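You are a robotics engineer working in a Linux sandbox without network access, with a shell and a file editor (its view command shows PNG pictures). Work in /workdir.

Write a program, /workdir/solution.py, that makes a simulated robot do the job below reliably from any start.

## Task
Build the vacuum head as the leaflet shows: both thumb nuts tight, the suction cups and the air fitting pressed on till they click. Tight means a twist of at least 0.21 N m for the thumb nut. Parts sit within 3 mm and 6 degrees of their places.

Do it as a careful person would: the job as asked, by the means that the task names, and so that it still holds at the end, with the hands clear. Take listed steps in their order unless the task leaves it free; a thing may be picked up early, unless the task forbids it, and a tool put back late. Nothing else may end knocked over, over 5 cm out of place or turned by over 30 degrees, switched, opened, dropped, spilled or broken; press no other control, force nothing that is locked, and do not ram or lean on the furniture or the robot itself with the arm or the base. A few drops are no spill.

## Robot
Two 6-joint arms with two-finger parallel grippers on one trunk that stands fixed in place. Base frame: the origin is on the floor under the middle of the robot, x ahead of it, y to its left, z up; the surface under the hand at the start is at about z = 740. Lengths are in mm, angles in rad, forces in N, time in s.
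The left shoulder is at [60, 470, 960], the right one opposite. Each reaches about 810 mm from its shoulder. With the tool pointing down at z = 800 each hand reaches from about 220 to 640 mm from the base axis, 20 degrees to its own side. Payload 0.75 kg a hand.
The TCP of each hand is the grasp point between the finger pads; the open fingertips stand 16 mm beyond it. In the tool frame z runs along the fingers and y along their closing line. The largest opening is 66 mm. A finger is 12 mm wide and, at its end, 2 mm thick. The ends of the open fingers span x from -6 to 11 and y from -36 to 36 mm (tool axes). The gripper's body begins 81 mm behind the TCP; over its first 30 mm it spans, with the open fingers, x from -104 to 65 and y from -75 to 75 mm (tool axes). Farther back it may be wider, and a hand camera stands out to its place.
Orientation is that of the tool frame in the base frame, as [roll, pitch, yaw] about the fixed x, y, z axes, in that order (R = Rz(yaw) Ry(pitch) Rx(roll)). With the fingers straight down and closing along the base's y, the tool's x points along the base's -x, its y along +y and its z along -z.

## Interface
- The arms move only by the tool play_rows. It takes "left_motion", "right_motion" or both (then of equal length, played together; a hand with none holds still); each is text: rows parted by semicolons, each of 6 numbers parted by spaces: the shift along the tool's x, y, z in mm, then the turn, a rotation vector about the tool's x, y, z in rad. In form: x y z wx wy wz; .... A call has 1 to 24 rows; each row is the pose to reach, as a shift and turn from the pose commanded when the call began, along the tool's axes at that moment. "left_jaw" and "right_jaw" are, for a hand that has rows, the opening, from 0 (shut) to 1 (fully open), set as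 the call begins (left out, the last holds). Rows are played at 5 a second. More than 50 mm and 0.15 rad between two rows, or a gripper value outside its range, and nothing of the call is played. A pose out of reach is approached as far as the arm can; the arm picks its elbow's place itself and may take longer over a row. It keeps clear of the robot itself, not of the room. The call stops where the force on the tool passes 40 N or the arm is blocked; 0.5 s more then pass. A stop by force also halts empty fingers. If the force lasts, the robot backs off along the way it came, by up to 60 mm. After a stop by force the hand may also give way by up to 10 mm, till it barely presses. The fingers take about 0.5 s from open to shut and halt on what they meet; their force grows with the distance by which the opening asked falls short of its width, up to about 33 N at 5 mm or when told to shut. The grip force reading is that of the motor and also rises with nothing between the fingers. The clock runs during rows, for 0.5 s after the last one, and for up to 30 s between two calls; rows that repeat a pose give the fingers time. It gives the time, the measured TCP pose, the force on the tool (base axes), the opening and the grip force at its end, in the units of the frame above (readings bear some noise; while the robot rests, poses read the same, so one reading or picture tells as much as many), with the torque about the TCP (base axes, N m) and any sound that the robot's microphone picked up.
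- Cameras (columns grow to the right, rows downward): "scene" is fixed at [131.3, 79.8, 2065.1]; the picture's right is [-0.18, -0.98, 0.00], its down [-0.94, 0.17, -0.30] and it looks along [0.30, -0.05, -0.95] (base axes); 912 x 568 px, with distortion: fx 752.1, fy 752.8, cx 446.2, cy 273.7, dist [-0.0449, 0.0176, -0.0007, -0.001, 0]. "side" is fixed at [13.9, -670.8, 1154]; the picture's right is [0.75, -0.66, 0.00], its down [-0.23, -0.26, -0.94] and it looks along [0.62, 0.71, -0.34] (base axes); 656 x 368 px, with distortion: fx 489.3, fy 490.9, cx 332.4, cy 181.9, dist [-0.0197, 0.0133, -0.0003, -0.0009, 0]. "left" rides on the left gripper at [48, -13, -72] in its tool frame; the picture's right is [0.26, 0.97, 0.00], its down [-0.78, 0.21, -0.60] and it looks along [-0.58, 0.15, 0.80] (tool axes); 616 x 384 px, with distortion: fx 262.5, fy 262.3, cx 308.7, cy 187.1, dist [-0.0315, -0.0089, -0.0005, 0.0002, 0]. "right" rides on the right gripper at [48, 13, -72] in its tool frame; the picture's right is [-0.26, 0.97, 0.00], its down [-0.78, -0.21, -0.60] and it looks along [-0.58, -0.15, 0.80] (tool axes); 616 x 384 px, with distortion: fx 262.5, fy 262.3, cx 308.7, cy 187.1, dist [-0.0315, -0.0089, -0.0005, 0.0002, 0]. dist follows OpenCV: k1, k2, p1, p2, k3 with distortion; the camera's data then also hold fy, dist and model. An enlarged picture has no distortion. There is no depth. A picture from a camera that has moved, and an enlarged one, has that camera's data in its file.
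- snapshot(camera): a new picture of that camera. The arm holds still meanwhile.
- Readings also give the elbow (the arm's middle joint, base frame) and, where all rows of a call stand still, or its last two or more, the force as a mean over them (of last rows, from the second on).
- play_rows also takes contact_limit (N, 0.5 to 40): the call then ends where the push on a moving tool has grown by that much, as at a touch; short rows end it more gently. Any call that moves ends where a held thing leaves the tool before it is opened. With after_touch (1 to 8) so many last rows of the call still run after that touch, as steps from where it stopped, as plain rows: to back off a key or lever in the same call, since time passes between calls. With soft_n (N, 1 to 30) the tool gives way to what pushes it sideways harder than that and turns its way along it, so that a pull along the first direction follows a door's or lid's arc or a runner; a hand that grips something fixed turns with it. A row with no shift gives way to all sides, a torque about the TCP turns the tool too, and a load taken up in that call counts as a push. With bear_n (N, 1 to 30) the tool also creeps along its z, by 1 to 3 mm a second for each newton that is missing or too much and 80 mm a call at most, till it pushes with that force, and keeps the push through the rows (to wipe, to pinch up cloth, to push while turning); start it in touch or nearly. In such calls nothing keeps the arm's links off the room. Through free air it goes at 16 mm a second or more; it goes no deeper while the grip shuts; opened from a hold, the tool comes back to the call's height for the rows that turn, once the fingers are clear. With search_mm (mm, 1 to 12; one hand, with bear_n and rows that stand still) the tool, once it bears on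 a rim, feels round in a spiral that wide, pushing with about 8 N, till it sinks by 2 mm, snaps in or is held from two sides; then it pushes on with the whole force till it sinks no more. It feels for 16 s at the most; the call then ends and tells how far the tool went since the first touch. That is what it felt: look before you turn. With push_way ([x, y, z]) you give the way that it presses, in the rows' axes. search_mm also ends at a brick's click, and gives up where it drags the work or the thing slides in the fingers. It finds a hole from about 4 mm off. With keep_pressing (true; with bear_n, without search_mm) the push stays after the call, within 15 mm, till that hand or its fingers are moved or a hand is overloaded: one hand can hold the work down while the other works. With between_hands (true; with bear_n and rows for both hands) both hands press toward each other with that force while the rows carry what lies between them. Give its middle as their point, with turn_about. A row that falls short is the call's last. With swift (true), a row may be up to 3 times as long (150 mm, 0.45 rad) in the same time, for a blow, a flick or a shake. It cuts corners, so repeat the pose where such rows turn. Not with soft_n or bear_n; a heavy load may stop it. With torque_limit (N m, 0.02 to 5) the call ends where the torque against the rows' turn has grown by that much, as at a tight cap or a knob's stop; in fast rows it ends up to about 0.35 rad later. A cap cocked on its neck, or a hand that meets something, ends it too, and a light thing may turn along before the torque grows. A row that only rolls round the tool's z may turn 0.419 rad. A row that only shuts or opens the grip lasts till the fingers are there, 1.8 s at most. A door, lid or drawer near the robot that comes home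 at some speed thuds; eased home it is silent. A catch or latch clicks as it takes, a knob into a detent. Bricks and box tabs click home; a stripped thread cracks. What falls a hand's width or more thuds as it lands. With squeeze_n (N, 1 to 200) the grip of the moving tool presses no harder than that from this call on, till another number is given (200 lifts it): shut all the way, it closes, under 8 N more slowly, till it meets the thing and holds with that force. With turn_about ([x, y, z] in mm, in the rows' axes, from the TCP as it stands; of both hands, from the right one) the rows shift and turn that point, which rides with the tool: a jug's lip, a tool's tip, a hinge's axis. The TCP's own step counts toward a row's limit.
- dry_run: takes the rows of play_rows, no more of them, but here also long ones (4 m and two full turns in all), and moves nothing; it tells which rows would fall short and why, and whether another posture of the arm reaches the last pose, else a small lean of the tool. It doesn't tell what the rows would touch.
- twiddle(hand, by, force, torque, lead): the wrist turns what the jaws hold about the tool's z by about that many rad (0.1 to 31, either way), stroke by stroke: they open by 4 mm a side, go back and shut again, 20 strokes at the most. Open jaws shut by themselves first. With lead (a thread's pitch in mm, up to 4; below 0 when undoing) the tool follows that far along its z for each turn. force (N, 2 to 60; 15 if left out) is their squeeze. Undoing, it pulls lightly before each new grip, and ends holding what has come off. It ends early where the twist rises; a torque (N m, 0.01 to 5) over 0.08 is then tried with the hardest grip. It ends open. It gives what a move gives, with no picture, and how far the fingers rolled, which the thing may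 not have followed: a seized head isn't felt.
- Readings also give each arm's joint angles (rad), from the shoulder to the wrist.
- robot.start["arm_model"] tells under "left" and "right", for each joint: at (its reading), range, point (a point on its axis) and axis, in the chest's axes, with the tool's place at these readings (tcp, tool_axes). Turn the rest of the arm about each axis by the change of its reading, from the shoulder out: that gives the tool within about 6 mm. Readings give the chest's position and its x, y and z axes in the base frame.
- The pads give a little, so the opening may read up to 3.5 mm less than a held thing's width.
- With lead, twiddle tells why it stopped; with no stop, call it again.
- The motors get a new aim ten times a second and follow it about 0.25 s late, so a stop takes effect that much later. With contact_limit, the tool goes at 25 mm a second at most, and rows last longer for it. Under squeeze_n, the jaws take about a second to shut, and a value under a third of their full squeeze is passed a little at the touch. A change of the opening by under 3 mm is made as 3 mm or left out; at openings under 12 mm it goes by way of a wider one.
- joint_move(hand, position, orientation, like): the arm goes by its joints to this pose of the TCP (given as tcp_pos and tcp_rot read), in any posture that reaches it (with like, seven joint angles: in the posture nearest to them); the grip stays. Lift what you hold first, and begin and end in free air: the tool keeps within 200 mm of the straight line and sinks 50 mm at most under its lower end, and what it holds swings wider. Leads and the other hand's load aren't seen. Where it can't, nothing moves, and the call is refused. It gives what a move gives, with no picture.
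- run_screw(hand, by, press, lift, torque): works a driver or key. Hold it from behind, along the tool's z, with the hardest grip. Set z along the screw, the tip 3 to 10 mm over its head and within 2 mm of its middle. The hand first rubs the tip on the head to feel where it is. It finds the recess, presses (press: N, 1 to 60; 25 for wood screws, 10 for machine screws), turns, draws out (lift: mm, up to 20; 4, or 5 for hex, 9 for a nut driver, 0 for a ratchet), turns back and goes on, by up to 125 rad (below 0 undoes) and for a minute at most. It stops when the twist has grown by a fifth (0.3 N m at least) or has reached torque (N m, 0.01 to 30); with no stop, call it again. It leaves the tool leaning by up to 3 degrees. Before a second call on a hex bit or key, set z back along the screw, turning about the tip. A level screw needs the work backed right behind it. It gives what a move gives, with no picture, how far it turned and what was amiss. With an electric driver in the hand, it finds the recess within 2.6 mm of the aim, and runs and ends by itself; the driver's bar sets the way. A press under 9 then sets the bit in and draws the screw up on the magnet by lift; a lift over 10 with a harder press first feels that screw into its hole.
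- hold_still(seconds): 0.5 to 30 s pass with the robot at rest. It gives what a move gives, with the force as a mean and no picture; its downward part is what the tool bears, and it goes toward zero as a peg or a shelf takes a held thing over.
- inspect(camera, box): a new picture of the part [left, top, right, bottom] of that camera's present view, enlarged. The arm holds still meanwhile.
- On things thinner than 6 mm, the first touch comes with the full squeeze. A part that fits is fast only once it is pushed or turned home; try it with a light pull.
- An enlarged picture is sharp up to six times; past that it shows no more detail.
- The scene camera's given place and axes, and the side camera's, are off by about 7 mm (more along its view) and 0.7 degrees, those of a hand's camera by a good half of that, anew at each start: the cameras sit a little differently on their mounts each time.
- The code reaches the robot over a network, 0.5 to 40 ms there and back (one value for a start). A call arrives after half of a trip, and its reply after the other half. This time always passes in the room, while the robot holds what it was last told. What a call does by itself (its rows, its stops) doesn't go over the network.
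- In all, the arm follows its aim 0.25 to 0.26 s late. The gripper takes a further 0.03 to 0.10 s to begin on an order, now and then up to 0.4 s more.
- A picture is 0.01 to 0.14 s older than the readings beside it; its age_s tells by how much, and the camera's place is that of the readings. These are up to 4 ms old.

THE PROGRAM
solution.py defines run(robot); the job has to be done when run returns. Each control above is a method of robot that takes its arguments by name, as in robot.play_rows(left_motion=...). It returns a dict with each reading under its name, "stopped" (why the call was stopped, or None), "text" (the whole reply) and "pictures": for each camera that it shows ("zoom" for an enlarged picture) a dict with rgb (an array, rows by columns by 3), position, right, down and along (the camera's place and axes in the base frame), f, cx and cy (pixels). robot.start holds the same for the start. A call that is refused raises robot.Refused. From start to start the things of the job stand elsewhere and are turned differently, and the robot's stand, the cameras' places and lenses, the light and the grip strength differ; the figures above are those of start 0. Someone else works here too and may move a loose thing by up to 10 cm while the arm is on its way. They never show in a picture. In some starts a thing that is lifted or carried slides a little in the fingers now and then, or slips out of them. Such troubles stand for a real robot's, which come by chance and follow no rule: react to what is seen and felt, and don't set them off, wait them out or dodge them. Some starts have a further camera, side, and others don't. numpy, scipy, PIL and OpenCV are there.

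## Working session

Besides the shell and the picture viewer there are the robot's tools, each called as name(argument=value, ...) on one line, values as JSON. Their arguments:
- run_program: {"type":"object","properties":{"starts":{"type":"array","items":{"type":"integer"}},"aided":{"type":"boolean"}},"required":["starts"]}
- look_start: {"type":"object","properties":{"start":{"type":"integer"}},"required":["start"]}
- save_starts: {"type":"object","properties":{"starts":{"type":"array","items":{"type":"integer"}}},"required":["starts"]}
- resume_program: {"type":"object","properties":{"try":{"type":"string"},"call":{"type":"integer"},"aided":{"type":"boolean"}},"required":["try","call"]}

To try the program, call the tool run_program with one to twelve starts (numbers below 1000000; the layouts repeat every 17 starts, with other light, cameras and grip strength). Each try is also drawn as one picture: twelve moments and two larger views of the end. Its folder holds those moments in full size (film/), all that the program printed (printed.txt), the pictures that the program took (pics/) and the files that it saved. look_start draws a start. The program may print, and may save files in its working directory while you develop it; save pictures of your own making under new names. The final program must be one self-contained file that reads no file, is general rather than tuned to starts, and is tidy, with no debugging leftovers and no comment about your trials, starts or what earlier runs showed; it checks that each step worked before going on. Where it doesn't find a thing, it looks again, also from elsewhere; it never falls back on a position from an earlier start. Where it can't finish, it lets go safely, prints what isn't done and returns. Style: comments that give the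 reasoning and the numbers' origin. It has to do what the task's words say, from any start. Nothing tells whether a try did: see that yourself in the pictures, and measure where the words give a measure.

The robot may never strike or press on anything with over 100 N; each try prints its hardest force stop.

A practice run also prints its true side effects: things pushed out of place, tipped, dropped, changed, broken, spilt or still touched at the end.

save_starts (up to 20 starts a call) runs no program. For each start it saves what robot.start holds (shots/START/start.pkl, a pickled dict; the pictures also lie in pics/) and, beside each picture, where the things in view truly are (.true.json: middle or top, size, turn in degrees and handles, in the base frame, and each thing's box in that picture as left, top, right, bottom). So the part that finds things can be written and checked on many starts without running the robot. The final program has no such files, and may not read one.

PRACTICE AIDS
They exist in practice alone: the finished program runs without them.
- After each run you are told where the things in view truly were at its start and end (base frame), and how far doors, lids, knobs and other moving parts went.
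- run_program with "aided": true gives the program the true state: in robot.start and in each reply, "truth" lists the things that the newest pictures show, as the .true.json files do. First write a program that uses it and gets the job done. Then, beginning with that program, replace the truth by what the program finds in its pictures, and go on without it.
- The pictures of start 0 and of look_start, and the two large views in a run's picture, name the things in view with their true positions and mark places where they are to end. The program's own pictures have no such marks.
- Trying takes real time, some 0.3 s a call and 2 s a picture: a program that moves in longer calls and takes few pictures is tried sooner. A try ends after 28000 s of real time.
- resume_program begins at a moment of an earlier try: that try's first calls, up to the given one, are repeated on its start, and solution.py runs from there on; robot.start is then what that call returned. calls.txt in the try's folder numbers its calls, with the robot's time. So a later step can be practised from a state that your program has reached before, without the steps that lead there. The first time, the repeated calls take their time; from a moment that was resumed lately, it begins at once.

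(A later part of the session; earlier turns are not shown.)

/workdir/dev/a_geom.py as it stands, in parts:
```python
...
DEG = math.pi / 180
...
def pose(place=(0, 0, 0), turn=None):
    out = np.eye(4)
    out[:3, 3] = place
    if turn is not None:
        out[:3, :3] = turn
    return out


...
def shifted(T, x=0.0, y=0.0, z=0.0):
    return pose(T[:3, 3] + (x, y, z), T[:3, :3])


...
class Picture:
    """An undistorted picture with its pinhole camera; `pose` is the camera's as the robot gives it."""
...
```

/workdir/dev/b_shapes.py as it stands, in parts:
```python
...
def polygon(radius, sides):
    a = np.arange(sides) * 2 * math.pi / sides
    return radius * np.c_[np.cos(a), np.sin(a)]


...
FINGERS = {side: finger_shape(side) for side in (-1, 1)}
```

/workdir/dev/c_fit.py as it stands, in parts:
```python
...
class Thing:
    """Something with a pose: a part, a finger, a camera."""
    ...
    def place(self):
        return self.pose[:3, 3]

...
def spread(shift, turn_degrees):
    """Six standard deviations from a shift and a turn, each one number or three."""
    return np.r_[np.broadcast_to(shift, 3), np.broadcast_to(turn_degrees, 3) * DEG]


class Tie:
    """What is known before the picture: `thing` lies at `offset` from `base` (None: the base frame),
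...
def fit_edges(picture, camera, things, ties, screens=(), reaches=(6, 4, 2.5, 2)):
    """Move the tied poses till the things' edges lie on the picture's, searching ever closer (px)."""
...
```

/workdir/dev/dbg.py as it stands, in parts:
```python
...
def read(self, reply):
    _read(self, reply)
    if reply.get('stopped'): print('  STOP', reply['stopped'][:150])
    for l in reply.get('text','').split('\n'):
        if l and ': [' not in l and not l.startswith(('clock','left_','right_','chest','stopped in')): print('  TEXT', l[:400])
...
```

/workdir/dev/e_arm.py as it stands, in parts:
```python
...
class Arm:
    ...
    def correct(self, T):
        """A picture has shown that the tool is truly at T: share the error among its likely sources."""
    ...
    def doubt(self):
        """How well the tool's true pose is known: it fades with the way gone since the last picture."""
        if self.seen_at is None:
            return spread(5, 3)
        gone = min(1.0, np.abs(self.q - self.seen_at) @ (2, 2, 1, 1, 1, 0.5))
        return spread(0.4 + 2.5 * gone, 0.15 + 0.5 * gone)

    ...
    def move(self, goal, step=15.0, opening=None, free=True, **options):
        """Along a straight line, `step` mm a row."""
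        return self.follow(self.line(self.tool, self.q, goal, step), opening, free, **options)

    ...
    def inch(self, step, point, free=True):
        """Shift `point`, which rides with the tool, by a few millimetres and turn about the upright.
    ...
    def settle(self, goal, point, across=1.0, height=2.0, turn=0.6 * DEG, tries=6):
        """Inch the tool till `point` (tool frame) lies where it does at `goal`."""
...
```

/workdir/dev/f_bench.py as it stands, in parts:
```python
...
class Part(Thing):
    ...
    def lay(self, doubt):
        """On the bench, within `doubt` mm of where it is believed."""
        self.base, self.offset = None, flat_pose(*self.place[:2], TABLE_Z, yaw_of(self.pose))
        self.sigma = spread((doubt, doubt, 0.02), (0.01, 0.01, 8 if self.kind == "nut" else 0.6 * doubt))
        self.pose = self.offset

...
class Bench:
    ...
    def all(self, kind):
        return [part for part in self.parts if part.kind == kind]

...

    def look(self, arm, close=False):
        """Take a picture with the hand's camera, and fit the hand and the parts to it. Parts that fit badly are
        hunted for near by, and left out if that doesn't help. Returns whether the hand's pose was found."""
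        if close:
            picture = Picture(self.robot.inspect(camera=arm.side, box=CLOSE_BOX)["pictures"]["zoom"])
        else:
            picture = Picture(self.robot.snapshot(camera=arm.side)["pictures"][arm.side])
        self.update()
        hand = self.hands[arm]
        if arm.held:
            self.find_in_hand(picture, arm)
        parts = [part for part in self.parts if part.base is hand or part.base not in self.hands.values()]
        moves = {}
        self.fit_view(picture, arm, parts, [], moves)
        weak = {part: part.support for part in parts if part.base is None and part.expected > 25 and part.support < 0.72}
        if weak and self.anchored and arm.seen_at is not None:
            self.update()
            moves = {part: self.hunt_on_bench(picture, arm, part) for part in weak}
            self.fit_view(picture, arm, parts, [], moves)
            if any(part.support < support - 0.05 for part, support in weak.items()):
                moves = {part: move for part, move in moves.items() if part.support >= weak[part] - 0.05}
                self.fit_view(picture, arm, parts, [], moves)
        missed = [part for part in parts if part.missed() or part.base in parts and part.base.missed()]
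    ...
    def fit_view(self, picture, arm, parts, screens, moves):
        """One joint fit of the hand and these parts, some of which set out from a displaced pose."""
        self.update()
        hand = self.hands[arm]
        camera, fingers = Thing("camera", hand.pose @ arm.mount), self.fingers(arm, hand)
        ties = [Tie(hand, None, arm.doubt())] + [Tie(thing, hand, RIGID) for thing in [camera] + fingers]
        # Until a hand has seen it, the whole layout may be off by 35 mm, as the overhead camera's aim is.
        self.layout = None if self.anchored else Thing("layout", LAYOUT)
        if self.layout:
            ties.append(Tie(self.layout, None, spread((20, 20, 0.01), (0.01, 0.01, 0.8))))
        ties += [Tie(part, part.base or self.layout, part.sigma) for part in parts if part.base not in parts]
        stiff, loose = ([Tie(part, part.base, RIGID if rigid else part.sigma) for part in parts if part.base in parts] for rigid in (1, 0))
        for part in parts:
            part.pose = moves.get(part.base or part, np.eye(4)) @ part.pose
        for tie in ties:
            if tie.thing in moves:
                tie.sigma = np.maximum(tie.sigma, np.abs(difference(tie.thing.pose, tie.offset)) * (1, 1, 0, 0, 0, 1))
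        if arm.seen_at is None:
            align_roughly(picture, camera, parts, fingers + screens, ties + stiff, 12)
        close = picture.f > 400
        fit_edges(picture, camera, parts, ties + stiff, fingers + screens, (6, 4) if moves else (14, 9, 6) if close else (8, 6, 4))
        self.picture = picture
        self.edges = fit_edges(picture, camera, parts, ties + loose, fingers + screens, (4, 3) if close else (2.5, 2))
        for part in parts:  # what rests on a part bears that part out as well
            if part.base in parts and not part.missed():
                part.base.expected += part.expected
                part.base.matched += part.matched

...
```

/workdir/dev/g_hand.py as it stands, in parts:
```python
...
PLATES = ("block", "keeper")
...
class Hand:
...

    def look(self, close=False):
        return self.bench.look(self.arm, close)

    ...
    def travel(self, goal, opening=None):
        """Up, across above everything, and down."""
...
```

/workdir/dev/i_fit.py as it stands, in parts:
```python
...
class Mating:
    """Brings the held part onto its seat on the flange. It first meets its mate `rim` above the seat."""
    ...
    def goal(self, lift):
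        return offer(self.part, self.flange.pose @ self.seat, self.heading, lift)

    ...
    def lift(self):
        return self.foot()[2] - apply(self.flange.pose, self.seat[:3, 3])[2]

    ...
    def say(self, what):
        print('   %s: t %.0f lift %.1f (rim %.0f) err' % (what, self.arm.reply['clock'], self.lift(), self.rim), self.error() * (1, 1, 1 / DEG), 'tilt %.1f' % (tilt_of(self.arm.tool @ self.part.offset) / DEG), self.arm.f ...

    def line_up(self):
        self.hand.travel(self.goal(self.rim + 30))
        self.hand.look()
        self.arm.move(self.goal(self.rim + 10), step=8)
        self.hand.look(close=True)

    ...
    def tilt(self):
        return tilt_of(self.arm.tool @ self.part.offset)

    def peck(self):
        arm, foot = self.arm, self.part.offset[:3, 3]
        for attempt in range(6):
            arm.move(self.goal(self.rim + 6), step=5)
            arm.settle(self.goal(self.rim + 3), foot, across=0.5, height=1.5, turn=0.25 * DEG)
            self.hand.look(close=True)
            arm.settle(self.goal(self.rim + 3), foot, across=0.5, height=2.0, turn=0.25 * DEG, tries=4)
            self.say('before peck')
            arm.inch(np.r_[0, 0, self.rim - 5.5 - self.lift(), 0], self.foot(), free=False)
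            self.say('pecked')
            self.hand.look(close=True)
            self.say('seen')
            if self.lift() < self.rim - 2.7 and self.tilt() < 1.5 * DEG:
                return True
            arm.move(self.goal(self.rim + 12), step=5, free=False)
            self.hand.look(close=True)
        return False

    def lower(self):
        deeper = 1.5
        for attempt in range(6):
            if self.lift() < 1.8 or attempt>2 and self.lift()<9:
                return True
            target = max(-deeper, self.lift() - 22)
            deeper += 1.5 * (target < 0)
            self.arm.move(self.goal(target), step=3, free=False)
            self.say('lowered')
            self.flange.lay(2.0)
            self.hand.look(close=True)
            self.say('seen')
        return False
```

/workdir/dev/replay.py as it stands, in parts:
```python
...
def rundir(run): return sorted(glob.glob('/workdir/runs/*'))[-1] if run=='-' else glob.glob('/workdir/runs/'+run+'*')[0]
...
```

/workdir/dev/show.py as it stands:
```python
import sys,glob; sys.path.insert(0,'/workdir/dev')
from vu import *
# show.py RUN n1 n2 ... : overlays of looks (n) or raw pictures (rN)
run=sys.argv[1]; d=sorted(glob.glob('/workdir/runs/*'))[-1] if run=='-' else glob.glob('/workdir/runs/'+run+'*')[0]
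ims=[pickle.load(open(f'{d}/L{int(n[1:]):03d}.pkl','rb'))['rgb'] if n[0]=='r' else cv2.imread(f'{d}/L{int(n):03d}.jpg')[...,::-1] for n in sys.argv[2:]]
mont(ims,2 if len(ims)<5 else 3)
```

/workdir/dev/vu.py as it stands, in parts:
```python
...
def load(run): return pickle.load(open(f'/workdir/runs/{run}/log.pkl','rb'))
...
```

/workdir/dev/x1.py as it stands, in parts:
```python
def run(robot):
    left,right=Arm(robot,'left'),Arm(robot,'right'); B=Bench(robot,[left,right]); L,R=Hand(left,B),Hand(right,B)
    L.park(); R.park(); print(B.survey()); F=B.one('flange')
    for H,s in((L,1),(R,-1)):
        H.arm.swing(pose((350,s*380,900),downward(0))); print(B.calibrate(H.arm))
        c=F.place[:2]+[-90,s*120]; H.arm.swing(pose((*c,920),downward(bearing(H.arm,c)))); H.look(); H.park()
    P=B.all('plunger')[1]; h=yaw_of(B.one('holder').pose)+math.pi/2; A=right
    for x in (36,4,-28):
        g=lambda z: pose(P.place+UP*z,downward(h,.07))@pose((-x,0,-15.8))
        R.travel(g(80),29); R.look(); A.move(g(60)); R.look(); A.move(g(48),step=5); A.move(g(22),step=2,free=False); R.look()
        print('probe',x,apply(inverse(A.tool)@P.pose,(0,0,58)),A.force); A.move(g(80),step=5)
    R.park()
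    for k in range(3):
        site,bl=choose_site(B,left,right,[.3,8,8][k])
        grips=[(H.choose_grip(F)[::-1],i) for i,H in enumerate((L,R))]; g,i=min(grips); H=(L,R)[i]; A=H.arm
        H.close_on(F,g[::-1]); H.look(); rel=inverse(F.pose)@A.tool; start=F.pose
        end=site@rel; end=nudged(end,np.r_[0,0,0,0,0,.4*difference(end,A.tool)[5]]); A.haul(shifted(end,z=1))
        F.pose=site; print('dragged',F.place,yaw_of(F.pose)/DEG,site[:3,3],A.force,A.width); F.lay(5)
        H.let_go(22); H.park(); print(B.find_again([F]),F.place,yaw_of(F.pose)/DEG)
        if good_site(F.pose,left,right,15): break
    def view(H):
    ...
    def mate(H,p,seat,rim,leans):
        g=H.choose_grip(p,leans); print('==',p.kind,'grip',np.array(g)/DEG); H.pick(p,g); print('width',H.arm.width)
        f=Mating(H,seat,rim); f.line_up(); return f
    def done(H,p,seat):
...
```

View /workdir/start0/pics/000_scene.png

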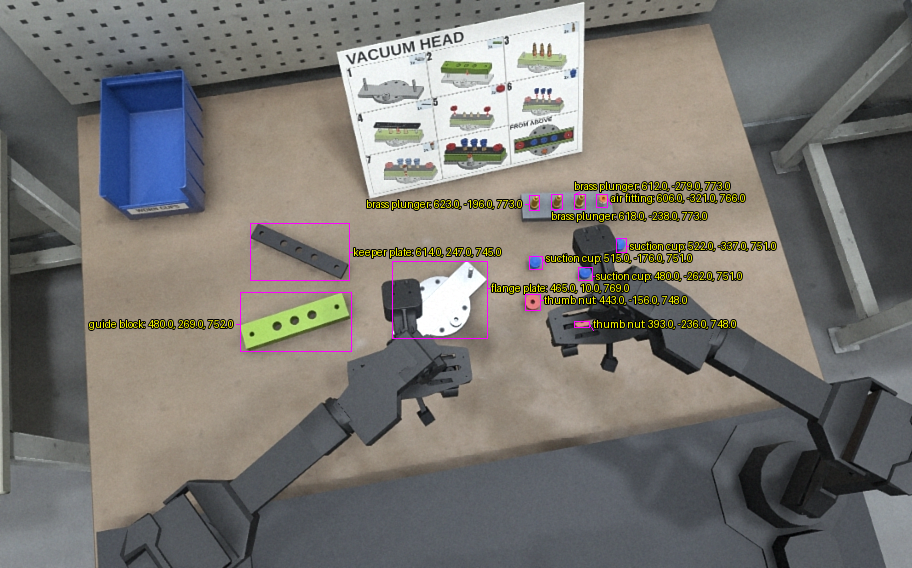

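```bash
cd /workdir && cut -c1-200 runs/020_start3/printed.txt | sed -n 18,50p; cat dev/vu.py | head -50
```

```text
  L12 l t=112 0.1s  corr [-0.4 -1.   0.2] [0.3 0.  0.1] fl0.8/571 ke0.9/14 
  L13 l t=114 0.1s  corr [ 0.   0.  -0.1] [-0.1 -0.   0. ] fl0.8/698 
  L14 l t=121 0.1s  corr [-0.   0.  -0.3] [0.1 0.1 0. ] fl0.7/513 
dragged [340.   0. 740.] -35.0 [340.   0. 740.] [2.4 5.8 0.8] 20.2
[] [350.   2. 740.] -42.00000000000039
  L15 l t=156 0.1s  corr [-0.4  1.8  1.3] [-0.3  0.4  0. ] fl0.9/434 ho0.8/229 nu0.8/42 nu0.8/66 cu1.0/53 cu1.0/56 cu0.9/57 pl0.8/31 pl0.9/32 pl0.8/27 fi0.7/15 
== block grip [-53.52   8.  ]
  L16 l t=161 0.1s  corr [ 0.1  0.1 -2.3] [ 0.1 -0.4 -0.1] bl1.0/363 ke1.0/194 ho0.8/18 
  L17 l t=163 0.1s  corr [-0.1 -0.1  0. ] [ 0.   0.2 -0. ] bl1.0/530 ke1.0/126 ho0.9/25 
  L18 l t=167 0.1s  corr [0.1 0.1 0.4] [ 0. -0.  0.] bl1.0/639 ke1.0/48 
width 43.7
  L19 l t=175 0.2s  corr [0.1 0.4 1.8] [0.1 0.2 0.1] fl0.9/98 bl1.0/631 ke0.9/34 ho0.9/149 nu0.7/27 pl0.8/37 pl0.8/31 pl0.9/23 held [ 4.96 -0.18 26.6 ] [-7.39 -0.04]
  L20 l t=177 0.2s  corr [-0.1 -0.1  0.3] [-0.2  0.2 -0. ] fl0.8/229 bl1.0/596 nu0.9/14 held [ 4.93 -0.01 26.48] [-7.41 -0.17]
  L21 l t=179 0.2s  corr [-0.1 -0.   0.4] [-0.1  0.1  0. ] fl0.8/242 bl1.0/565 held [ 4.92 -0.   26.48] [-7.41 -0.18]
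   before peck: t 179 lift 48.1 (rim 46) err [ 0.05  0.29 -0.09] tilt 0.3 [-1.7  2.1 -1.4] 43.7
   pecked: t 180 lift 48.0 (rim 46) err [-0.24  0.64 -0.1 ] tilt 0.3 [-3.9  7.2  8.5] 43.7
  L22 l t=180 0.2s  corr [0. 0. 0.] [-0.  0. -0.] fl0.8/249 bl1.0/570 held [ 4.98  0.01 26.5 ] [-7.62 -0.19]
   seen: t 180 lift 48.0 (rim 46) err [-0.34  0.39 -0.02] tilt 0.4 [-3.9  7.2  8.5] 43.7
  L23 l t=181 0.2s  corr [ 0.1  0.  -0.1] [-0.   0.1  0. ] fl0.8/228 bl1.0/578 held [ 4.98 -0.01 26.48] [-7.6  -0.16]
  L24 l t=186 0.2s  corr [ 0.1 -0.  -0.1] [-0.1  0.  -0. ] fl0.8/247 bl1.0/589 held [ 4.98 -0.01 26.49] [-7.59 -0.18]
   before peck: t 188 lift 49.5 (rim 46) err [ 0.34 -0.19 -0.07] tilt 0.3 [ 0.3 -1.6 -1.7] 43.7
   pecked: t 188 lift 48.2 (rim 46) err [ 0.26  1.47 -0.15] tilt 0.2 [-1.5  3.7  4.8] 43.7
  L25 l t=188 0.2s  corr [-0.1 -0.  -0.1] [-0.   0.1 -0. ] fl0.8/254 bl1.0/588 held [ 5.1  -0.01 26.51] [-7.95 -0.14]
   seen: t 188 lift 48.1 (rim 46) err [0.97 1.45 0.01] tilt 0.3 [-1.5  3.7  4.8] 43.7
  L26 l t=190 0.2s  corr [ 0.2 -0.  -0.2] [-0.1  0.1  0. ] fl0.8/225 bl1.0/600 held [ 5.08 -0.02 26.5 ] [-7.91 -0.14]
  L27 l t=192 0.2s  corr [ 0.  -0.1 -0.2] [-0.1  0.1 -0. ] fl0.8/245 bl1.0/582 held [ 5.08 -0.01 26.5 ] [-7.91 -0.16]
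   before peck: t 192 lift 48.9 (rim 46) err [-0.46  0.03  0.18] tilt 0.5 [-1.7  1.1 -1.5] 43.7
   pecked: t 193 lift 47.8 (rim 46) err [-1.07  1.17  0.3 ] tilt 0.8 [-1.   4.1  6.7] 43.7
  L28 l t=193 0.2s  corr [-0.   0.1 -0.2] [0. 0. 0.] fl0.9/262 bl1.0/582 held [ 5.38 -0.02 26.54] [-8.82 -0.11]
   seen: t 193 lift 47.6 (rim 46) err [-0.59  0.55  0.32] tilt 0.5 [-1.   4.1  6.7] 43.7
  L29 l t=195 0.2s  corr [ 0.1 -0.   0.2] [-0.1 -0.   0. ] fl0.8/245 bl1.0/600 nu1.0/12 held [ 5.38 -0.02 26.55] [-8.82 -0.11]
  L30 l t=200 0.2s  corr [-0.  -0.1 -0.1] [-0.1  0.  -0. ] fl0.9/251 bl1.0/599 held [ 5.38 -0.02 26.55] [-8.82 -0.12]
   before peck: t 201 lift 49.2 (rim 46) err [ 0.04  0.15 -0.08] tilt 0.4 [-1.3  2.9 -0.9] 43.7
import pickle,cv2,numpy as np
def load(run): return pickle.load(open(f'/workdir/runs/{run}/log.pkl','rb'))
def mont(ims,n,fn='/workdir/m1.png',w=None):
    if w: ims=[cv2.resize(i,(w,int(i.shape[0]*w/i.shape[1])),interpolation=cv2.INTER_AREA) for i in ims]
    H=max(i.shape[0] for i in ims); W=max(i.shape[1] for i in ims)
    out=np.zeros((H*((len(ims)+n-1)//n),W*n,3),np.uint8)
    for k,i in enumerate(ims): out[k//n*H:k//n*H+i.shape[0],k%n*W:k%n*W+i.shape[1]]=i
    cv2.imwrite(fn,out[...,::-1])
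def overlay(pic,edges,s=2,crop=None):
    im=cv2.resize(np.clip(pic.rgb,0,255).astype(np.uint8),None,fx=s,fy=s,interpolation=cv2.INTER_CUBIC)
    if edges is not None:
        m=edges.misses()
        for p,t,e in zip(edges.pixels,edges.trust,m):
            c=(255,0,255) if t==0 else (0,255,0) if abs(e)<1 else (255,255,0)
            cv2.circle(im,tuple(np.round(((p+.5)*s-.5)*16).astype(int)),12,c,-1,cv2.LINE_AA,4)
    if crop: im=im[crop[1]*s:crop[3]*s,crop[0]*s:crop[2]*s]
    return im
def lib(*names):
    src=''.join(open(f'/workdir/dev/{n}.py').read() for n in names)
    g={}; exec(compile(src,'lib','exec'),g); return g
import json
KIND={'flange plate':'flange','guide block':'block','keeper plate':'keeper','brass plunger':'plunger','suction cup':'cup','thumb nut':'nut','air fitting':'fitting','plunger holder':'holder'}
def truth(i):
    s=pickle.load(open(f'/workdir/shots/{i}/start.pkl','rb')); T={}
    for c in s['pictures']:
        for t in json.load(open(f'/workdir/shots/{i}/pics/000_{c}.true.json'))['things']:
            if t['name'] in KIND: T[(t['name'],tuple(t['centre']))]=(KIND[t['name']],t['centre'][0],t['centre'][1],t['foot_top_z'][0],np.radians(t['yaw']))
    return s,list(T.values())
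CAL=[2,5,7,10,13,16,21,28]
def true_things(i,g):
    s,T=truth(i)
    if not any(t[0]=='holder' for t in T):
        pl=[t for t in T if t[0] in('plunger','fitting')]; T.append(('holder',np.mean([t[1] for t in pl]),np.mean([t[2] for t in pl]),740,pl[0][4]))
    return [g['Thing'](t[0],g['flat_pose'](*t[1:])) for t in T]

def plot(series,w=480,h=300,title=''):
    im=np.full((h,w,3),255,np.uint8); X=np.concatenate([np.asarray(s[0],float) for s in series]); Y=np.concatenate([np.asarray(s[1],float) for s in series])
    x0,x1,y0,y1=X.min(),X.max()+1e-9,Y.min(),Y.max()+1e-9
    cols=[(200,0,0),(0,0,220),(0,150,0),(200,120,0),(150,0,150),(0,150,150)]
    for k,(x,y) in enumerate(series):
        P=np.c_[10+(np.asarray(x)-x0)/(x1-x0)*(w-20),h-10-(np.asarray(y)-y0)/(y1-y0)*(h-30)].astype(int)
        cv2.polylines(im,[P],False,cols[k%6],1,cv2.LINE_AA)
        for p in P: cv2.circle(im,tuple(map(int,p)),2,cols[k%6],-1)
    cv2.putText(im,'%s x %.1f..%.1f y %.1f..%.1f'%(title,x0,x1,y0,y1),(5,14),0,.45,(0,0,0),1,cv2.LINE_AA); cv2.rectangle(im,(0,0),(w-1,h-1),(0,0,0)); return im
```

```bash
cd /workdir && python3 dev/show.py - 15 19 21 r21
```

```text
(no output)
```

View /workdir/m1.png

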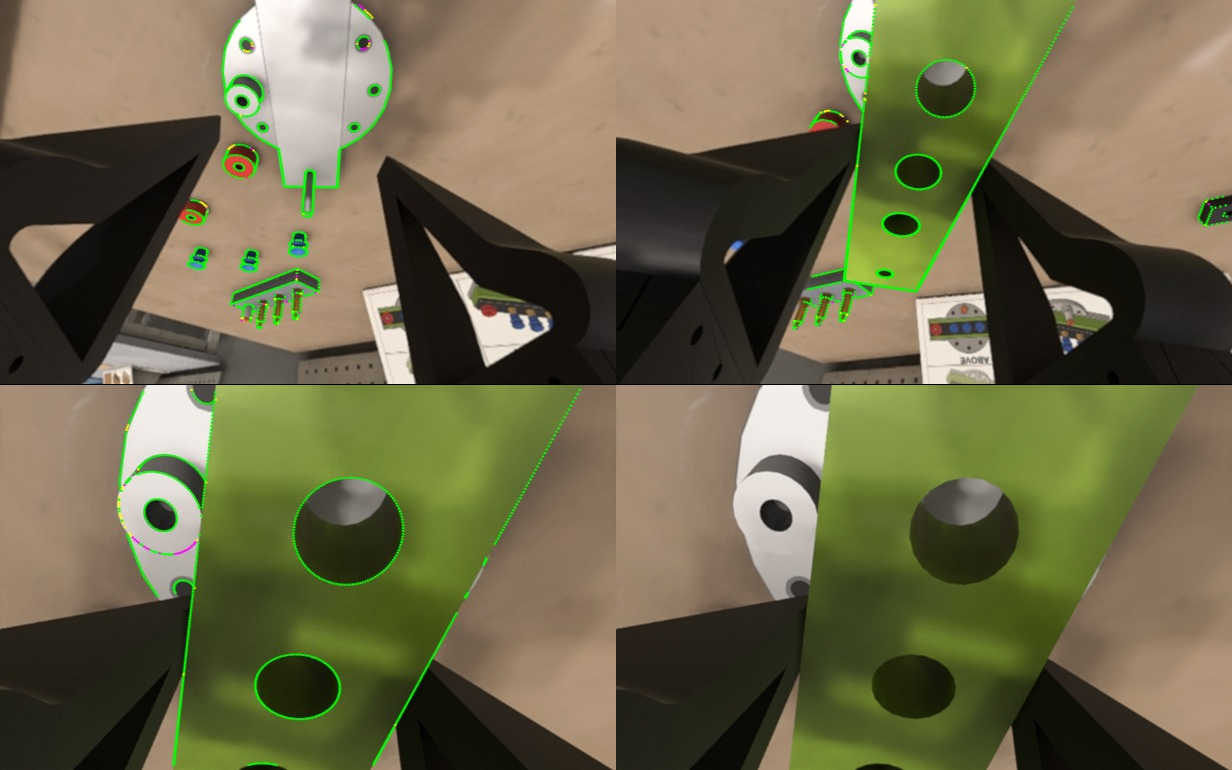

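```bash
cd /workdir && python3 - <<'E'
import re
s=open('dev/f_bench.py').read()
s=s.replace("def look(self, arm, close=False):","def look(self, arm, close=False, keep_height=False):")
s=s.replace("""        moves = {}
        self.fit_view(picture, arm, parts, [], moves)
""","""        moves, self.hand_sigma = {}, arm.doubt()
        if keep_height:
            self.hand_sigma[2] = 0.05
        self.fit_view(picture, arm, parts, [], moves)
""")
s=s.replace("ties = [Tie(hand, None, arm.doubt())]","ties = [Tie(hand, None, self.hand_sigma)]")
open('dev/f_bench.py','w').write(s)
s=open('dev/g_hand.py').read()
s=s.replace("""    def look(self, close=False):
        return self.bench.look(self.arm, close)""","""    def look(self, close=False, keep_height=False):
        return self.bench.look(self.arm, close, keep_height)""")
open('dev/g_hand.py','w').write(s)
s=open('dev/i_fit.py').read()
a=s.index("    def peck(self):"); b=s.index("    def lower(self):")
s=s[:a]+'''    def peck(self):
        arm, foot, look = self.arm, self.part.offset[:3, 3], lambda: self.hand.look(True, True)
        self.hand.travel(shifted(self.goal(self.rim + 22), *85 * self.flange.pose[:3, 1]))
        self.hand.look()
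        arm.move(self.goal(self.rim + 20), step=8)
        arm.move(self.goal(self.rim + 10), step=5)
        look()
        for offset in [(0, 0), (0, 0)] + list(polygon(1.8, 6)):
            hover = lambda: shifted(self.goal(self.rim + 3), *offset)
            arm.move(shifted(hover(), z=3), step=5)
            arm.settle(hover(), foot, across=0.5, height=1.5, turn=0.25 * DEG)
            look()
            arm.settle(hover(), foot, across=0.5, height=2.0, turn=0.25 * DEG, tries=4)
            self.say('before peck')
            arm.inch(np.r_[0, 0, self.rim - 5.5 - self.lift(), 0], self.foot(), free=False)
            look()
            self.say('pecked')
            if self.lift() < self.rim - 2.7 and self.tilt() < 1.5 * DEG:
                return True
            if abs(self.lift() - self.rim) < 3 and self.tilt() < DEG:
                arm.correct(shifted(arm.tool, z=self.rim - self.lift()))
            arm.move(self.goal(self.rim + 12), step=5, free=False)
            look()
        return False

'''+s[b:]
s=s.replace("""            self.flange.lay(2.0)
            self.hand.look(close=True)""","""            self.flange.lay(2.0)
            self.hand.look(True, self.part.kind in PLATES)""")
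s=s.replace("if self.lift() < 1.8 or attempt>2 and self.lift()<9:","if self.lift() < 2.2 or attempt>1 and self.lift()<9 and self.part.kind in PLATES:")
open('dev/i_fit.py','w').write(s)
s=open('dev/x1.py').read()
a=s.index("    P=B.all('plunger')[1]"); b=s.index("    for k in range(3):")
s=s[:a]+s[b:]
s=s.replace("f=Mating(H,seat,rim); f.line_up(); return f","f=Mating(H,seat,rim); p.kind in PLATES or f.line_up(); return f")
open('dev/x1.py','w').write(s)
E
dev/mk.sh g_hand.py h_site.py i_fit.py dbg.py x1.py
```

```text
(no output)
```

run_program(starts=[3], aided=true)

```text
start 3: the program crashed; ended at 443 s after 279 calls; force stops 0; side effects: none; picture: runs/021_start3/film.png
truly, at the start (base frame, mm): flange plate middle [527.0, 24.0, 769.0], turned -85.0 degrees; guide block middle [433.0, 260.0, 752.0], turned -53.0 degrees; keeper plate middle [601.0, 280.0, 745.0], turned -92.0 degrees; brass plunger middle [574.0, -234.0, 773.0], turned -91.0 degrees; brass plunger middle [573.0, -276.0, 773.0], turned -91.0 degrees; brass plunger middle [573.0, -318.0, 773.0], turned -91.0 degrees; suction cup middle [486.0, -144.0, 751.0], turned -119.0 degrees; suction cup middle [425.0, -279.0, 751.0], turned -53.0 degrees; suction cup middle [474.0, -228.0, 751.0], turned -73.0 degrees; thumb nut middle [359.0, -89.0, 748.0], turned -53.0 degrees; thumb nut middle [368.0, -192.0, 748.0], turned -105.0 degrees; air fitting middle [572.0, -360.0, 766.0], turned -91.0 degrees; plunger holder middle [573.0, -297.0, 750.0], turned -91.0 degrees
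truly, at the end (base frame, mm): flange plate middle [346.0, -3.0, 769.0], turned -44.0 degrees; guide block middle [346.0, -4.0, 764.0], turned -44.0 degrees; keeper plate middle [346.0, -4.0, 781.0], turned 136.0 degrees; brass plunger middle [369.0, -26.0, 781.0], turned -41.0 degrees; brass plunger middle [346.0, -3.0, 781.0], turned -122.0 degrees; brass plunger middle [323.0, 19.0, 781.0], turned -118.0 degrees; suction cup middle [486.0, -144.0, 751.0], turned -119.0 degrees; suction cup middle [425.0, -279.0, 751.0], turned -53.0 degrees; suction cup middle [474.0, -228.0, 751.0], turned -73.0 degrees; thumb nut middle [359.0, -89.0, 748.0], turned -53.0 degrees; thumb nut middle [300.0, -224.0, 748.0], turned -102.0 degrees; air fitting middle [571.0, -361.0, 766.0], turned -90.0 degrees; plunger holder middle [572.0, -298.0, 750.0], turned -91.0 degrees
held [ 3.62 -0.38 18.09] [-4.41  2.25]
   pecked: t 405 lift 25.7 (rim 25) err [-1.31  2.4  -0.2 ] tilt 0.3 [-1.4  0.3  1.5] 29.4
  L50 l t=407 0.7s FAIL corr [0. 0. 0.] [0. 0. 0.] fl0.4/195 bl0.5/41 ke1.0/653 held [ 3.64 -0.38 18.1 ] [-4.4   2.28]
  L51 l t=413 0.7s  corr [ 0. -0.  0.] [0. 0. 0.] fl0.4/239 bl0.6/45 ke1.0/651 held [ 3.61 -0.38 18.05] [-4.31  2.26]
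   before peck: t 417 lift 28.0 (rim 25) err [-1.09 -0.91  0.03] tilt 0.2 [ 1.6 -2.  -1. ] 29.4
  L52 l t=418 0.7s  corr [0. 0. 0.] [0. 0. 0.] fl0.3/209 bl1.0/79 ke1.0/663 pl1.0/40 pl0.4/14 held [ 3.62 -0.38 18.09] [-4.4   2.26]
   pecked: t 418 lift 21.7 (rim 25) err [-0.91 -0.59  0.06] tilt 0.1 [-2.1  3.2 -0.3] 29.4
   lowered: t 421 lift 3.5 (rim 25) err [-0.43  0.15  0.01] tilt 0.1 [ 0.3 -0.8  1.1] 29.4
  L53 l t=421 0.8s  corr [0. 0. 0.] [0. 0. 0.] fl0.5/530 bl0.9/193 ke0.9/418 pl0.9/124 pl0.4/69 held [ 3.58 -0.4  17.91] [-4.18  2.36]
   seen: t 421 lift 3.6 (rim 25) err [-0.43  0.19  0.03] tilt 0.3 [ 0.3 -0.8  1.1] 29.4
   lowered: t 423 lift 0.7 (rim 25) err [-0.42  0.41  0.12] tilt 0.4 [-0.3  2.3  0.9] 29.4
  L54 l t=423 0.9s  corr [0.  0.  0.1] [ 0.4 -0.2  0. ] fl0.5/531 bl0.8/171 ke0.9/434 pl0.9/148 pl0.4/82 held [ 3.78 -0.4  17.9 ] [-4.18  2.3 ]
   seen: t 423 lift 0.8 (rim 25) err [-0.41  0.13  0.12] tilt 0.5 [-0.3  2.3  0.9] 29.4
  L55 l t=428 0.2s  corr [-0.2 -0.1  3. ] [-0.4 -0.4  0. ] fl0.9/1028 bl1.0/191 ke1.0/440 ho1.0/106 cu1.0/62 pl0.8/45 pl0.8/44 pl0.8/46 
== seated keeper True
== nut grip [41.91  0.  ]
  L56 r t=443 0.4s  corr [-1.4 -0.8  0. ] [0.6 0.4 0.2] ho1.0/18 nu0.2/23 cu1.0/99 cu1.0/81 
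Traceback (most recent call last):
  File "solution.py", line 1467, in run
    seat=flat_pose(x,0,46); f=mate(R,p,seat,12,[0]); A=right
                              ~~~~^^^^^^^^^^^^^^^^^
  File "solution.py", line 1451, in mate
    g=H.choose_grip(p,leans); print('==',p.kind,'grip',np.array(g)/DEG); H.pick(p,g); print('width',H.arm.width)
                                                                         ~~~~~~^^^^^
  File "solution.py", line 1197, in pick
    self.close_on(part, grip)
    ~~~~~~~~~~~~~^^^^^^^^^^^^
  File "solution.py", line 1183, in close_on
    raise Trouble("the %s is not where it was" % part.kind)
<run_path>.Trouble: the nut is not where it was
```

```bash
cd /workdir && cut -c1-170 runs/021_start3/printed.txt | sed -n '12,32p;68,96p'
```

```text
  L7 l t=107 0.1s  corr [-0.3  0.2 -0.4] [-0.  -0.1 -0. ] fl0.9/506 ho0.9/43 nu0.9/23 nu0.8/96 cu1.0/64 cu1.0/68 cu1.0/79 
  L8 l t=111 0.1s  corr [-0.   0.  -0.2] [-0.1 -0.  -0. ] fl0.8/499 nu0.8/90 cu0.9/34 cu1.0/42 
dragged [340.   0. 740.] -35.0 [340.   0. 740.] [ 0.7  7.5 -0.7] 21.8
[] [346.  -2. 740.] -45.000000000000384
  L9 l t=140 0.1s  corr [0.5 0.3 1. ] [-0.   0.2 -0. ] fl0.9/440 ho0.9/234 nu0.9/54 nu0.8/66 cu1.0/53 cu1.0/56 cu0.9/57 pl0.8/33 pl0.9/32 pl0.8/29 fi0.7/16 
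== block grip [-53.51   8.  ]
  L10 l t=144 0.1s  corr [ 0.2  0.3 -2.7] [ 0.1 -0.3 -0. ] bl1.0/369 ke1.0/187 ho0.8/17 
  L11 l t=146 0.1s  corr [-0.1 -0.1  0.2] [ 0.   0.1 -0.1] bl1.0/519 ke1.0/137 ho0.8/17 
  L12 l t=150 0.1s  corr [ 0.1 -0.   0.4] [-0. -0. -0.] bl1.0/642 ke1.0/45 
width 43.6
  L13 l t=157 0.2s  corr [0.1 0.4 2. ] [0.1 0.2 0.1] fl0.9/176 bl1.0/631 ke1.0/73 ho0.9/28 nu0.8/57 held [ 6.87 -0.09 26.7 ] [-8.02 -0.22]
  L14 l t=162 0.2s  corr [-0.5  0.1 -0. ] [-0.5  0.5 -0.1] fl0.8/251 bl1.0/614 held [ 6.87  0.04 26.52] [-7.99 -0.24]
  L15 l t=167 0.2s  corr [-0.  0. -0.] [-0.   0.1 -0. ] fl0.8/265 bl1.0/617 held [ 6.97  0.04 26.51] [-8.34 -0.24]
   before peck: t 170 lift 47.6 (rim 46) err [ 0.43 -1.07 -0.22] tilt 0.5 [-1.9  3.1 -0.8] 43.6
  L16 l t=171 0.2s  corr [ 0.1 -0.   0. ] [ 0.1 -0.1 -0. ] fl0.9/309 bl1.0/609 held [ 7.01  0.03 26.49] [-8.51 -0.22]
   pecked: t 171 lift 43.2 (rim 46) err [-0.68 -0.27 -0.05] tilt 0.5 [ 0.1  0.3 -0.5] 43.6
   lowered: t 173 lift 30.8 (rim 46) err [-1.23 -0.51 -0.05] tilt 0.1 [-3.2  4.5  8.8] 43.6
  L17 l t=173 0.2s  corr [-0.1 -0.   0. ] [ 0.  -0.1  0. ] fl0.8/394 bl1.0/619 held [ 6.9   0.04 26.48] [-8.08 -0.23]
   seen: t 173 lift 30.8 (rim 46) err [-0.49 -0.27 -0.26] tilt 0.6 [-3.2  4.5  8.8] 43.6
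   lowered: t 176 lift 12.4 (rim 46) err [0.05 0.14 0.22] tilt 0.2 [-0.5  2.1  0.9] 43.6
  L18 l t=176 0.2s  corr [-0.  0. -0.] [-0.2  0.1 -0. ] fl0.7/422 bl1.0/614 held [ 6.75  0.03 26.44] [-7.45 -0.21]
  L35 r t=300 0.1s  corr [-0.2 -0.3 -2.1] [-0.   0.3  0.2] ho1.0/527 pl0.9/84 fi0.8/61 
  L36 r t=301 0.1s  corr [-0. -0. -0.] [0. 0. 0.] ho0.9/645 pl0.9/121 fi0.9/101 
  L37 r t=306 0.1s  corr [-0.1  0.1 -0.1] [-0.1  0.1 -0. ] ho0.9/717 pl0.9/98 fi0.9/160 
width 10.7
   heading -75.0 7.5
  L38 r t=316 0.5s  corr [-0.5  1.7  1.9] [ 0.2 -0.6 -0.1] fl0.9/448 bl1.0/155 ke1.0/41 nu0.8/22 nu0.6/38 pl0.9/167 held [10.15 -0.15 46.76] [-11.62  -0.1 ]
  L39 r t=317 0.5s  corr [-0.  -0.  -0.1] [-0.   0.2 -0. ] fl0.9/723 bl1.0/246 nu0.7/66 pl0.9/313 held [ 9.92 -0.03 46.57] [-11.47  -0.03]
   before search: t 319 lift 26.4 (rim 24) err [-0.04 -0.46  0.  ] tilt 0.1 [0.4 0.4 0.5] 10.7
   after search: t 338 lift 1.0 (rim 24) err [-1.99 -1.8   0.  ] tilt 0.5 [-2.7 -4.3  5.9] 10.7
  L40 r t=338 0.2s  corr [-0.3 -0.7 -0.3] [-0.2  0.2 -0.1] fl0.8/734 bl1.0/240 nu1.0/15 pl1.0/11 pl0.9/136 held [10.06 -0.36 46.73] [-12.14   0.39]
   seen: t 338 lift 0.5 (rim 24) err [-0.83  0.32  0.  ] tilt 0.5 [-2.7 -4.3  5.9] 10.7
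  L41 r t=343 0.2s  corr [ 0.2  0.3 -0. ] [ 0.1 -0.2 -0. ] fl0.9/680 bl0.9/218 pl0.8/25 pl0.9/71 pl0.9/76 
== seated plunger True
  L42 l t=361 0.2s  corr [-0.6 -0.9  0.1] [ 0.1 -0.1  0. ] fl0.9/775 bl0.9/259 ho0.9/163 nu0.9/52 nu0.7/59 cu1.0/53 cu1.0/56 cu0.9/56 pl1.0/58 pl0.9/64 pl0.9/69 fi0.7/16 
== keeper grip [87.81  4.  ]
  L43 l t=371 0.3s  corr [ 1.7  1.3 -2.6] [ 0.4  0.3 -0. ] ke0.8/349 
  L44 l t=372 0.1s  corr [-0.1  0.  -0.3] [ 0. -0.  0.] ke0.9/469 
  L45 l t=378 0.1s  corr [-0.1 -0.1 -1.9] [ 0.   0.1 -0. ] ke1.0/674 
width 29.4
  L46 l t=390 0.4s  corr [-0.8 -1.1  1.4] [-0.3  0.2 -0.1] fl0.3/60 bl0.2/35 ke1.0/680 nu0.9/40 pl0.2/12 pl0.3/25 held [ 3.64 -0.47 18.31] [-4.21  2.23]
  L47 l t=395 0.7s  corr [-0.5 -0.5  0. ] [-0.1  0.  -0. ] fl0.5/297 bl0.9/75 ke1.0/642 held [ 3.63 -0.38 18.1 ] [-4.37  2.28]
  L48 l t=401 0.7s  corr [0. 0. 0.] [0. 0. 0.] fl0.5/296 bl0.7/54 ke1.0/658 held [ 3.62 -0.39 18.08] [-4.38  2.25]
   before peck: t 405 lift 28.5 (rim 25) err [-0.1   1.28 -0.17] tilt 0.3 [ 1.6 -3.5 -2.5] 29.4
  L49 l t=405 0.7s  corr [-0. -0.  0.] [ 0.  0. -0.] fl0.5/332 bl1.0/79 ke1.0/655 held [ 3.62 -0.38 18.09] [-4.41  2.25]
   pecked: t 405 lift 25.7 (rim 25) err [-1.31  2.4  -0.2 ] tilt 0.3 [-1.4  0.3  1.5] 29.4
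  L50 l t=407 0.7s FAIL corr [0. 0. 0.] [0. 0. 0.] fl0.4/195 bl0.5/41 ke1.0/653 held [ 3.64 -0.38 18.1 ] [-4.4   2.28]
  L51 l t=413 0.7s  corr [ 0. -0.  0.] [0. 0. 0.] fl0.4/239 bl0.6/45 ke1.0/651 held [ 3.61 -0.38 18.05] [-4.31  2.26]
   before peck: t 417 lift 28.0 (rim 25) err [-1.09 -0.91  0.03] tilt 0.2 [ 1.6 -2.  -1. ] 29.4
  L52 l t=418 0.7s  corr [0. 0. 0.] [0. 0. 0.] fl0.3/209 bl1.0/79 ke1.0/663 pl1.0/40 pl0.4/14 held [ 3.62 -0.38 18.09] [-4.4   2.26]
```

```bash
cd /workdir && cat > dev/t17.py <<'E'
import sys; sys.path.insert(0,'/workdir/dev')
from replay import *
for run in sys.argv[1:]:
  for fn in sorted(glob.glob(rundir(run)+'/L*.pkl')):
    d=pickle.load(open(fn,'rb')); K=d['K']
    pic=Picture(dict(rgb=d['rgb'],f=K[0,0],fy=K[1,1],cx=K[0,2],cy=K[1,2],right=[1,0,0],down=[0,1,0],along=[0,0,1],position=[0,0,0]))
    cam=Thing('camera',d['tool']@d['mount']); T=[Thing(k,P) for k,P,*_ in d['parts']]
    fing=[Thing('finger',d['tool']@pose((0,s*d['width']/2,0)),FINGERS[s]) for s in(-1,1)]
    out=[]
    for t,(k,P,sup,m,base) in zip(T,d['parts']):
        if m>100 and sup>.6 and base!='hand' and k in('flange','block','keeper','holder'):
            fit_edges(pic,cam,[t],[Tie(t,None,spread(10,(.01,.01,1)))],fing+[o for o in T if o is not t],(4,3,2.5,2))
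            if t.matched>60: out.append('%s%s %+.1f(%.1f)'%(k[:2],'*' if base else '',t.place[2]-P[2,3],t.doubt[2]))
            t.pose=P
    if len(out)>1: print(run,fn[-8:-4],d['side'][0],'z' if K[0,0]>400 else ' ','h%.0f'%(cam.place[2]-740),*out)
E
python3 dev/t17.py 021 019 | head -70
```

```text
021 L001 l   h252 fl +0.2(0.5) ke +0.2(1.0)
021 L002 r   h251 fl +0.1(0.5) ho -0.7(1.7)
021 L006 l   h172 fl +0.0(0.1) ho -0.5(1.1)
021 L009 l   h181 fl +0.1(0.2) ho -0.5(1.4)
021 L010 l   h163 bl +0.1(0.2) ke -0.1(0.3)
021 L011 l   h118 bl +0.0(0.1) ke -0.0(0.2)
021 L020 l   h156 fl -0.4(0.1) bl* +1.0(0.2) ho -1.8(1.6)
021 L024 r   h179 fl -1.5(0.2) bl* +0.1(0.1) ke -2.1(2.3)
021 L025 r z h156 fl +0.4(0.2) bl* +0.1(0.1)
021 L026 r z h121 fl +0.0(0.1) bl* +0.0(0.1)
021 L027 r   h154 fl -1.1(0.3) bl* +0.1(0.1) ke -1.3(1.1)
021 L031 r   h178 fl -0.1(0.2) bl* +1.1(0.4)
021 L032 r z h156 fl -0.1(0.1) bl* +1.1(0.1)
021 L033 r z h124 fl +0.0(0.1) bl* +1.0(0.1)
021 L034 r   h152 fl -0.2(0.2) bl* +1.7(0.3)
021 L038 r   h177 fl -0.2(0.2) bl* +0.8(0.4)
021 L039 r z h157 fl -0.2(0.1) bl* +1.0(0.1)
021 L040 r z h123 fl -0.1(0.1) bl* +0.7(0.1)
021 L041 r   h151 fl -0.4(0.2) bl* +1.2(0.2)
021 L042 l   h180 fl -0.7(0.2) bl* +1.0(0.3) ho -0.2(1.3)
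021 L055 l   h174 fl -1.3(0.2) bl* -0.1(0.3) ke* +0.5(0.3) ho -0.5(1.6)
019 L001 l   h253 fl +0.3(0.5) ke -0.0(1.0)
019 L002 r   h253 fl +0.1(0.5) ho -0.5(1.8)
019 L006 l   h183 fl +0.0(0.2) ho -0.6(1.5)
019 L007 l   h163 bl +0.1(0.2) ke -0.0(0.3)
019 L008 l   h118 bl +0.0(0.1) ke -0.0(0.2)
019 L016 l   h154 fl -0.4(0.1) bl* +0.8(0.2) ho -1.0(1.6)
019 L020 r   h179 fl -0.3(0.2) bl* +0.5(0.1) ke -0.4(1.7)
019 L021 r z h158 fl -0.2(0.2) bl* +0.6(0.1)
019 L022 r z h144 fl -0.5(0.2) bl* +0.5(0.1)
019 L023 r z h156 fl -1.2(0.2) bl* +0.3(0.1)
019 L024 r z h152 fl -0.3(0.1) bl* +0.2(0.1)
019 L025 r z h161 fl +0.2(0.1) bl* -0.1(0.1)
019 L026 r z h155 fl -0.8(0.2) bl* -0.2(0.1)
019 L027 r z h166 fl +0.1(0.1) bl* -0.2(0.1)
019 L028 r z h154 fl -0.9(0.2) bl* -0.2(0.1)
019 L029 r z h165 fl +0.1(0.1) bl* -0.4(0.1)
019 L030 r z h131 fl -1.0(0.1) bl* -0.0(0.1)
019 L031 r   h174 fl -1.8(0.3) bl* +0.4(0.1) ke -2.4(0.9)
019 L035 r   h179 fl -0.5(0.2) bl* +1.1(0.4)
019 L036 r z h157 fl -0.3(0.1) bl* +1.2(0.1)
019 L037 r z h126 fl -0.1(0.1) bl* +1.6(0.1)
019 L038 r   h157 fl -1.1(0.2) bl* +0.7(0.2)
019 L042 r   h174 fl -0.8(0.2) bl* +0.9(0.3)
019 L043 r z h157 fl -0.2(0.1) bl* +1.1(0.1)
019 L044 r z h124 fl -0.4(0.1) bl* +0.6(0.1)
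019 L045 r   h165 fl -1.0(0.2) bl* +0.3(0.3)
019 L046 l   h180 fl -0.3(0.2) bl* +1.4(0.3) ho -0.0(1.2)
019 L055 l z h134 fl -0.0(0.1) bl* +1.1(0.1)
019 L058 l z h133 fl -0.0(0.1) bl* +0.8(0.1)
019 L059 l z h133 fl -0.1(0.1) bl* -0.2(0.7)
019 L060 l   h177 fl -0.6(0.2) bl* +0.3(0.3) ke* +0.6(0.2)
019 L064 r   h182 fl -1.1(0.3) bl* +0.3(0.4) ke* +0.0(0.4)
019 L065 r z h162 fl -0.6(0.2) bl* -1.9(1.0) ke* +0.1(0.2)
019 L066 r z h149 fl -0.6(0.2) bl* +0.8(0.8) ke* +0.1(0.1)
019 L067 r z h141 fl -0.3(0.2) bl* -12.5(5.8) ke* +0.6(0.1)
019 L068 r   h141 fl -0.4(0.2) ke* +0.5(0.4)
019 L075 r   h186 fl -0.2(0.3) bl* +1.1(0.6)
019 L076 r   h161 fl -0.2(0.3) ke* +0.1(0.5)
019 L077 r   h112 fl +0.1(0.2) bl* +0.1(6.4) ke* -0.0(0.2)
019 L078 r   h94 fl +0.4(0.2) ke* -0.0(0.3)
019 L079 r   h182 fl -0.0(0.4) bl* -0.1(1.3) ke* +0.1(0.3)
019 L080 r z h162 fl -1.0(0.2) bl* +0.1(9.6) ke* -0.3(0.1)
019 L081 r z h149 fl -0.8(0.2) bl* +0.1(9.6) ke* -0.2(0.4)
019 L085 r   h142 fl -0.3(0.3) ke* +0.4(0.6)
019 L089 r   h142 fl +0.1(0.2) ke* +0.7(0.7)
019 L090 r   h182 fl +0.4(0.2) bl* -0.6(1.6)
```

```bash
cd /workdir && cat dev/refine.py; python3 dev/show.py - r25 r33 r7 r34
```

```text
# per-curve residual analysis of the shapes over saved looks
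import sys,glob; sys.path.insert(0,'/workdir/dev')
from vu import *; G=lib('a_geom','b_shapes','c_fit','d_find'); globals().update(G)
np.set_printoptions(precision=2,suppress=True,linewidth=200)
def load_look(fn):
    d=pickle.load(open(fn,'rb')); K=d['K']
    pic=Picture(dict(rgb=d['rgb'],f=K[0,0],fy=K[1,1],cx=K[0,2],cy=K[1,2],right=[1,0,0],down=[0,1,0],along=[0,0,1],position=[0,0,0]))
    return d,pic
def refit(d,pic):
    cam=Thing('cam',d['tool']@d['mount']); th=[]; ties=[Tie(cam,None,spread(3,.5))]
    fing=[Thing('finger',d['tool']@pose((0,s*(d['width']/2+.3),0)),FINGERS[s]) for s in(-1,1)]
    ties+=[Tie(f,cam,spread(.01,.001)) for f in fing]
    byk={}
    for k,T,sup,n,base in d['parts']:
        t=Thing(k,T.copy()); t.base=base; th.append(t); byk[k]=t
        if base=='flange' and abs(T[2,3]-750)<1 : t.pose[2,3]+=2
    for t in th:
        if t.base is None: ties.append(Tie(t,None,spread((2,2,.02),(.01,.01,2)),flat_pose(*t.place[:2],740,yaw_of(t.pose))))
        elif t.base=='hand': ties.append(Tie(t,cam,spread(2,2)))
        else:
            o=inverse(byk[t.base].pose)@t.pose; z={'plunger':4,'fitting':8}[t.kind] if t.base=='holder' else {'block':12,'plunger':12,'keeper':36,'cup':62}.get(t.kind)
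            ties.append(Tie(t,byk[t.base],spread((.4,.4,.05 if z else 2),(.3,.3,.3)),flat_pose(o[0,3],o[1,3],z or o[2,3],yaw_of(o))))
    e=fit_edges(pic,cam,th,ties,fing,reaches=(10,8,6,5,5,4)); return cam,th,e
if __name__=='__main__':
    acc={}
    for fn in sorted(sum([glob.glob(f'/workdir/runs/{r}*/L*.pkl') for r in sys.argv[2:]],[])):
        d,pic=load_look(fn); cam,th,e=refit(d,pic)
        if e is None: continue
        m=e.misses()
        for i,t in enumerate(th):
            if t.support<.55 or t.kind not in sys.argv[1].split(','): continue
            mine=(e.owner==i)&(e.trust>.5)&(e.depth<200)
            if not mine.any(): continue
            own,_=pixel_rows(pic,cam,e.world[mine],e.normals[mine],t.place); pull=own[:,:3]@t.pose[:3,:3]
            S=t.shape; nl=len(S.lines); total=t.shape.edges(apply(inverse(t.pose),cam.place),5)[2].max()+1; na=len(S.arcs)
            for c,p,g,mm in zip(e.curve[mine]%1000,e.points[mine],pull,m[mine]):
                if c<nl:
                    a,b=np.array(S.lines[c],float); n=np.cross(b-a,[0,0,1])
                    if norm(n)<1e-6: continue
                    n/=norm(n); n*=np.sign(n@(a+b)); key=(t.kind,'line',round(abs(n@a),1),a[2])
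                elif c>=total-na:
                    x,y,z,r,_,_=S.arcs[c-(total-na)]; n=np.r_[p[0]-x,p[1]-y,0]/r; key=(t.kind,'arc',round(abs(x),1),round(y,1),z,r)
                else:
                    x,y,z0,r0,z1,r1=min(S.cones,key=lambda k:abs(math.hypot(p[0]-k[0],p[1]-k[1])-np.interp(p[2],[k[2],k[4]],[k[3],k[5]]))+9*(not k[2]<=p[2]<=k[4]))
                    n=np.r_[p[0]-x,p[1]-y,0]; n/=norm(n); key=(t.kind,'side',abs(x),y,z0,r0)
                acc.setdefault(key,[]).append([g@n,g[2],g[0]*(np.sign(p[0]) if t.shape.radius>20 else 0),g[1]*(t.shape.radius>20),mm])
    for k in sorted(acc):
        A=np.array(acc[k]); 
        if len(A)<30: continue
        cols=[0,1] if k[1]=='line' else [0] if k[1]=='side' else [0,1,2,3] if SHAPES[k[0]].radius>20 and k[-1]<20 else [0,1]
        w=np.ones(len(A))
        for _ in range(10):
            a=A[:,cols]; x=np.linalg.solve(a.T@(a*w[:,None])+np.eye(len(cols))*8,a.T@(w*A[:,4])); r=A[:,4]-a@x; w=1/(1+(r/.8)**2)**2
        print(*k,'n',len(A),'dr,dz,dx,dy',x,'inl %.2f'%(abs(r)<1).mean())
```

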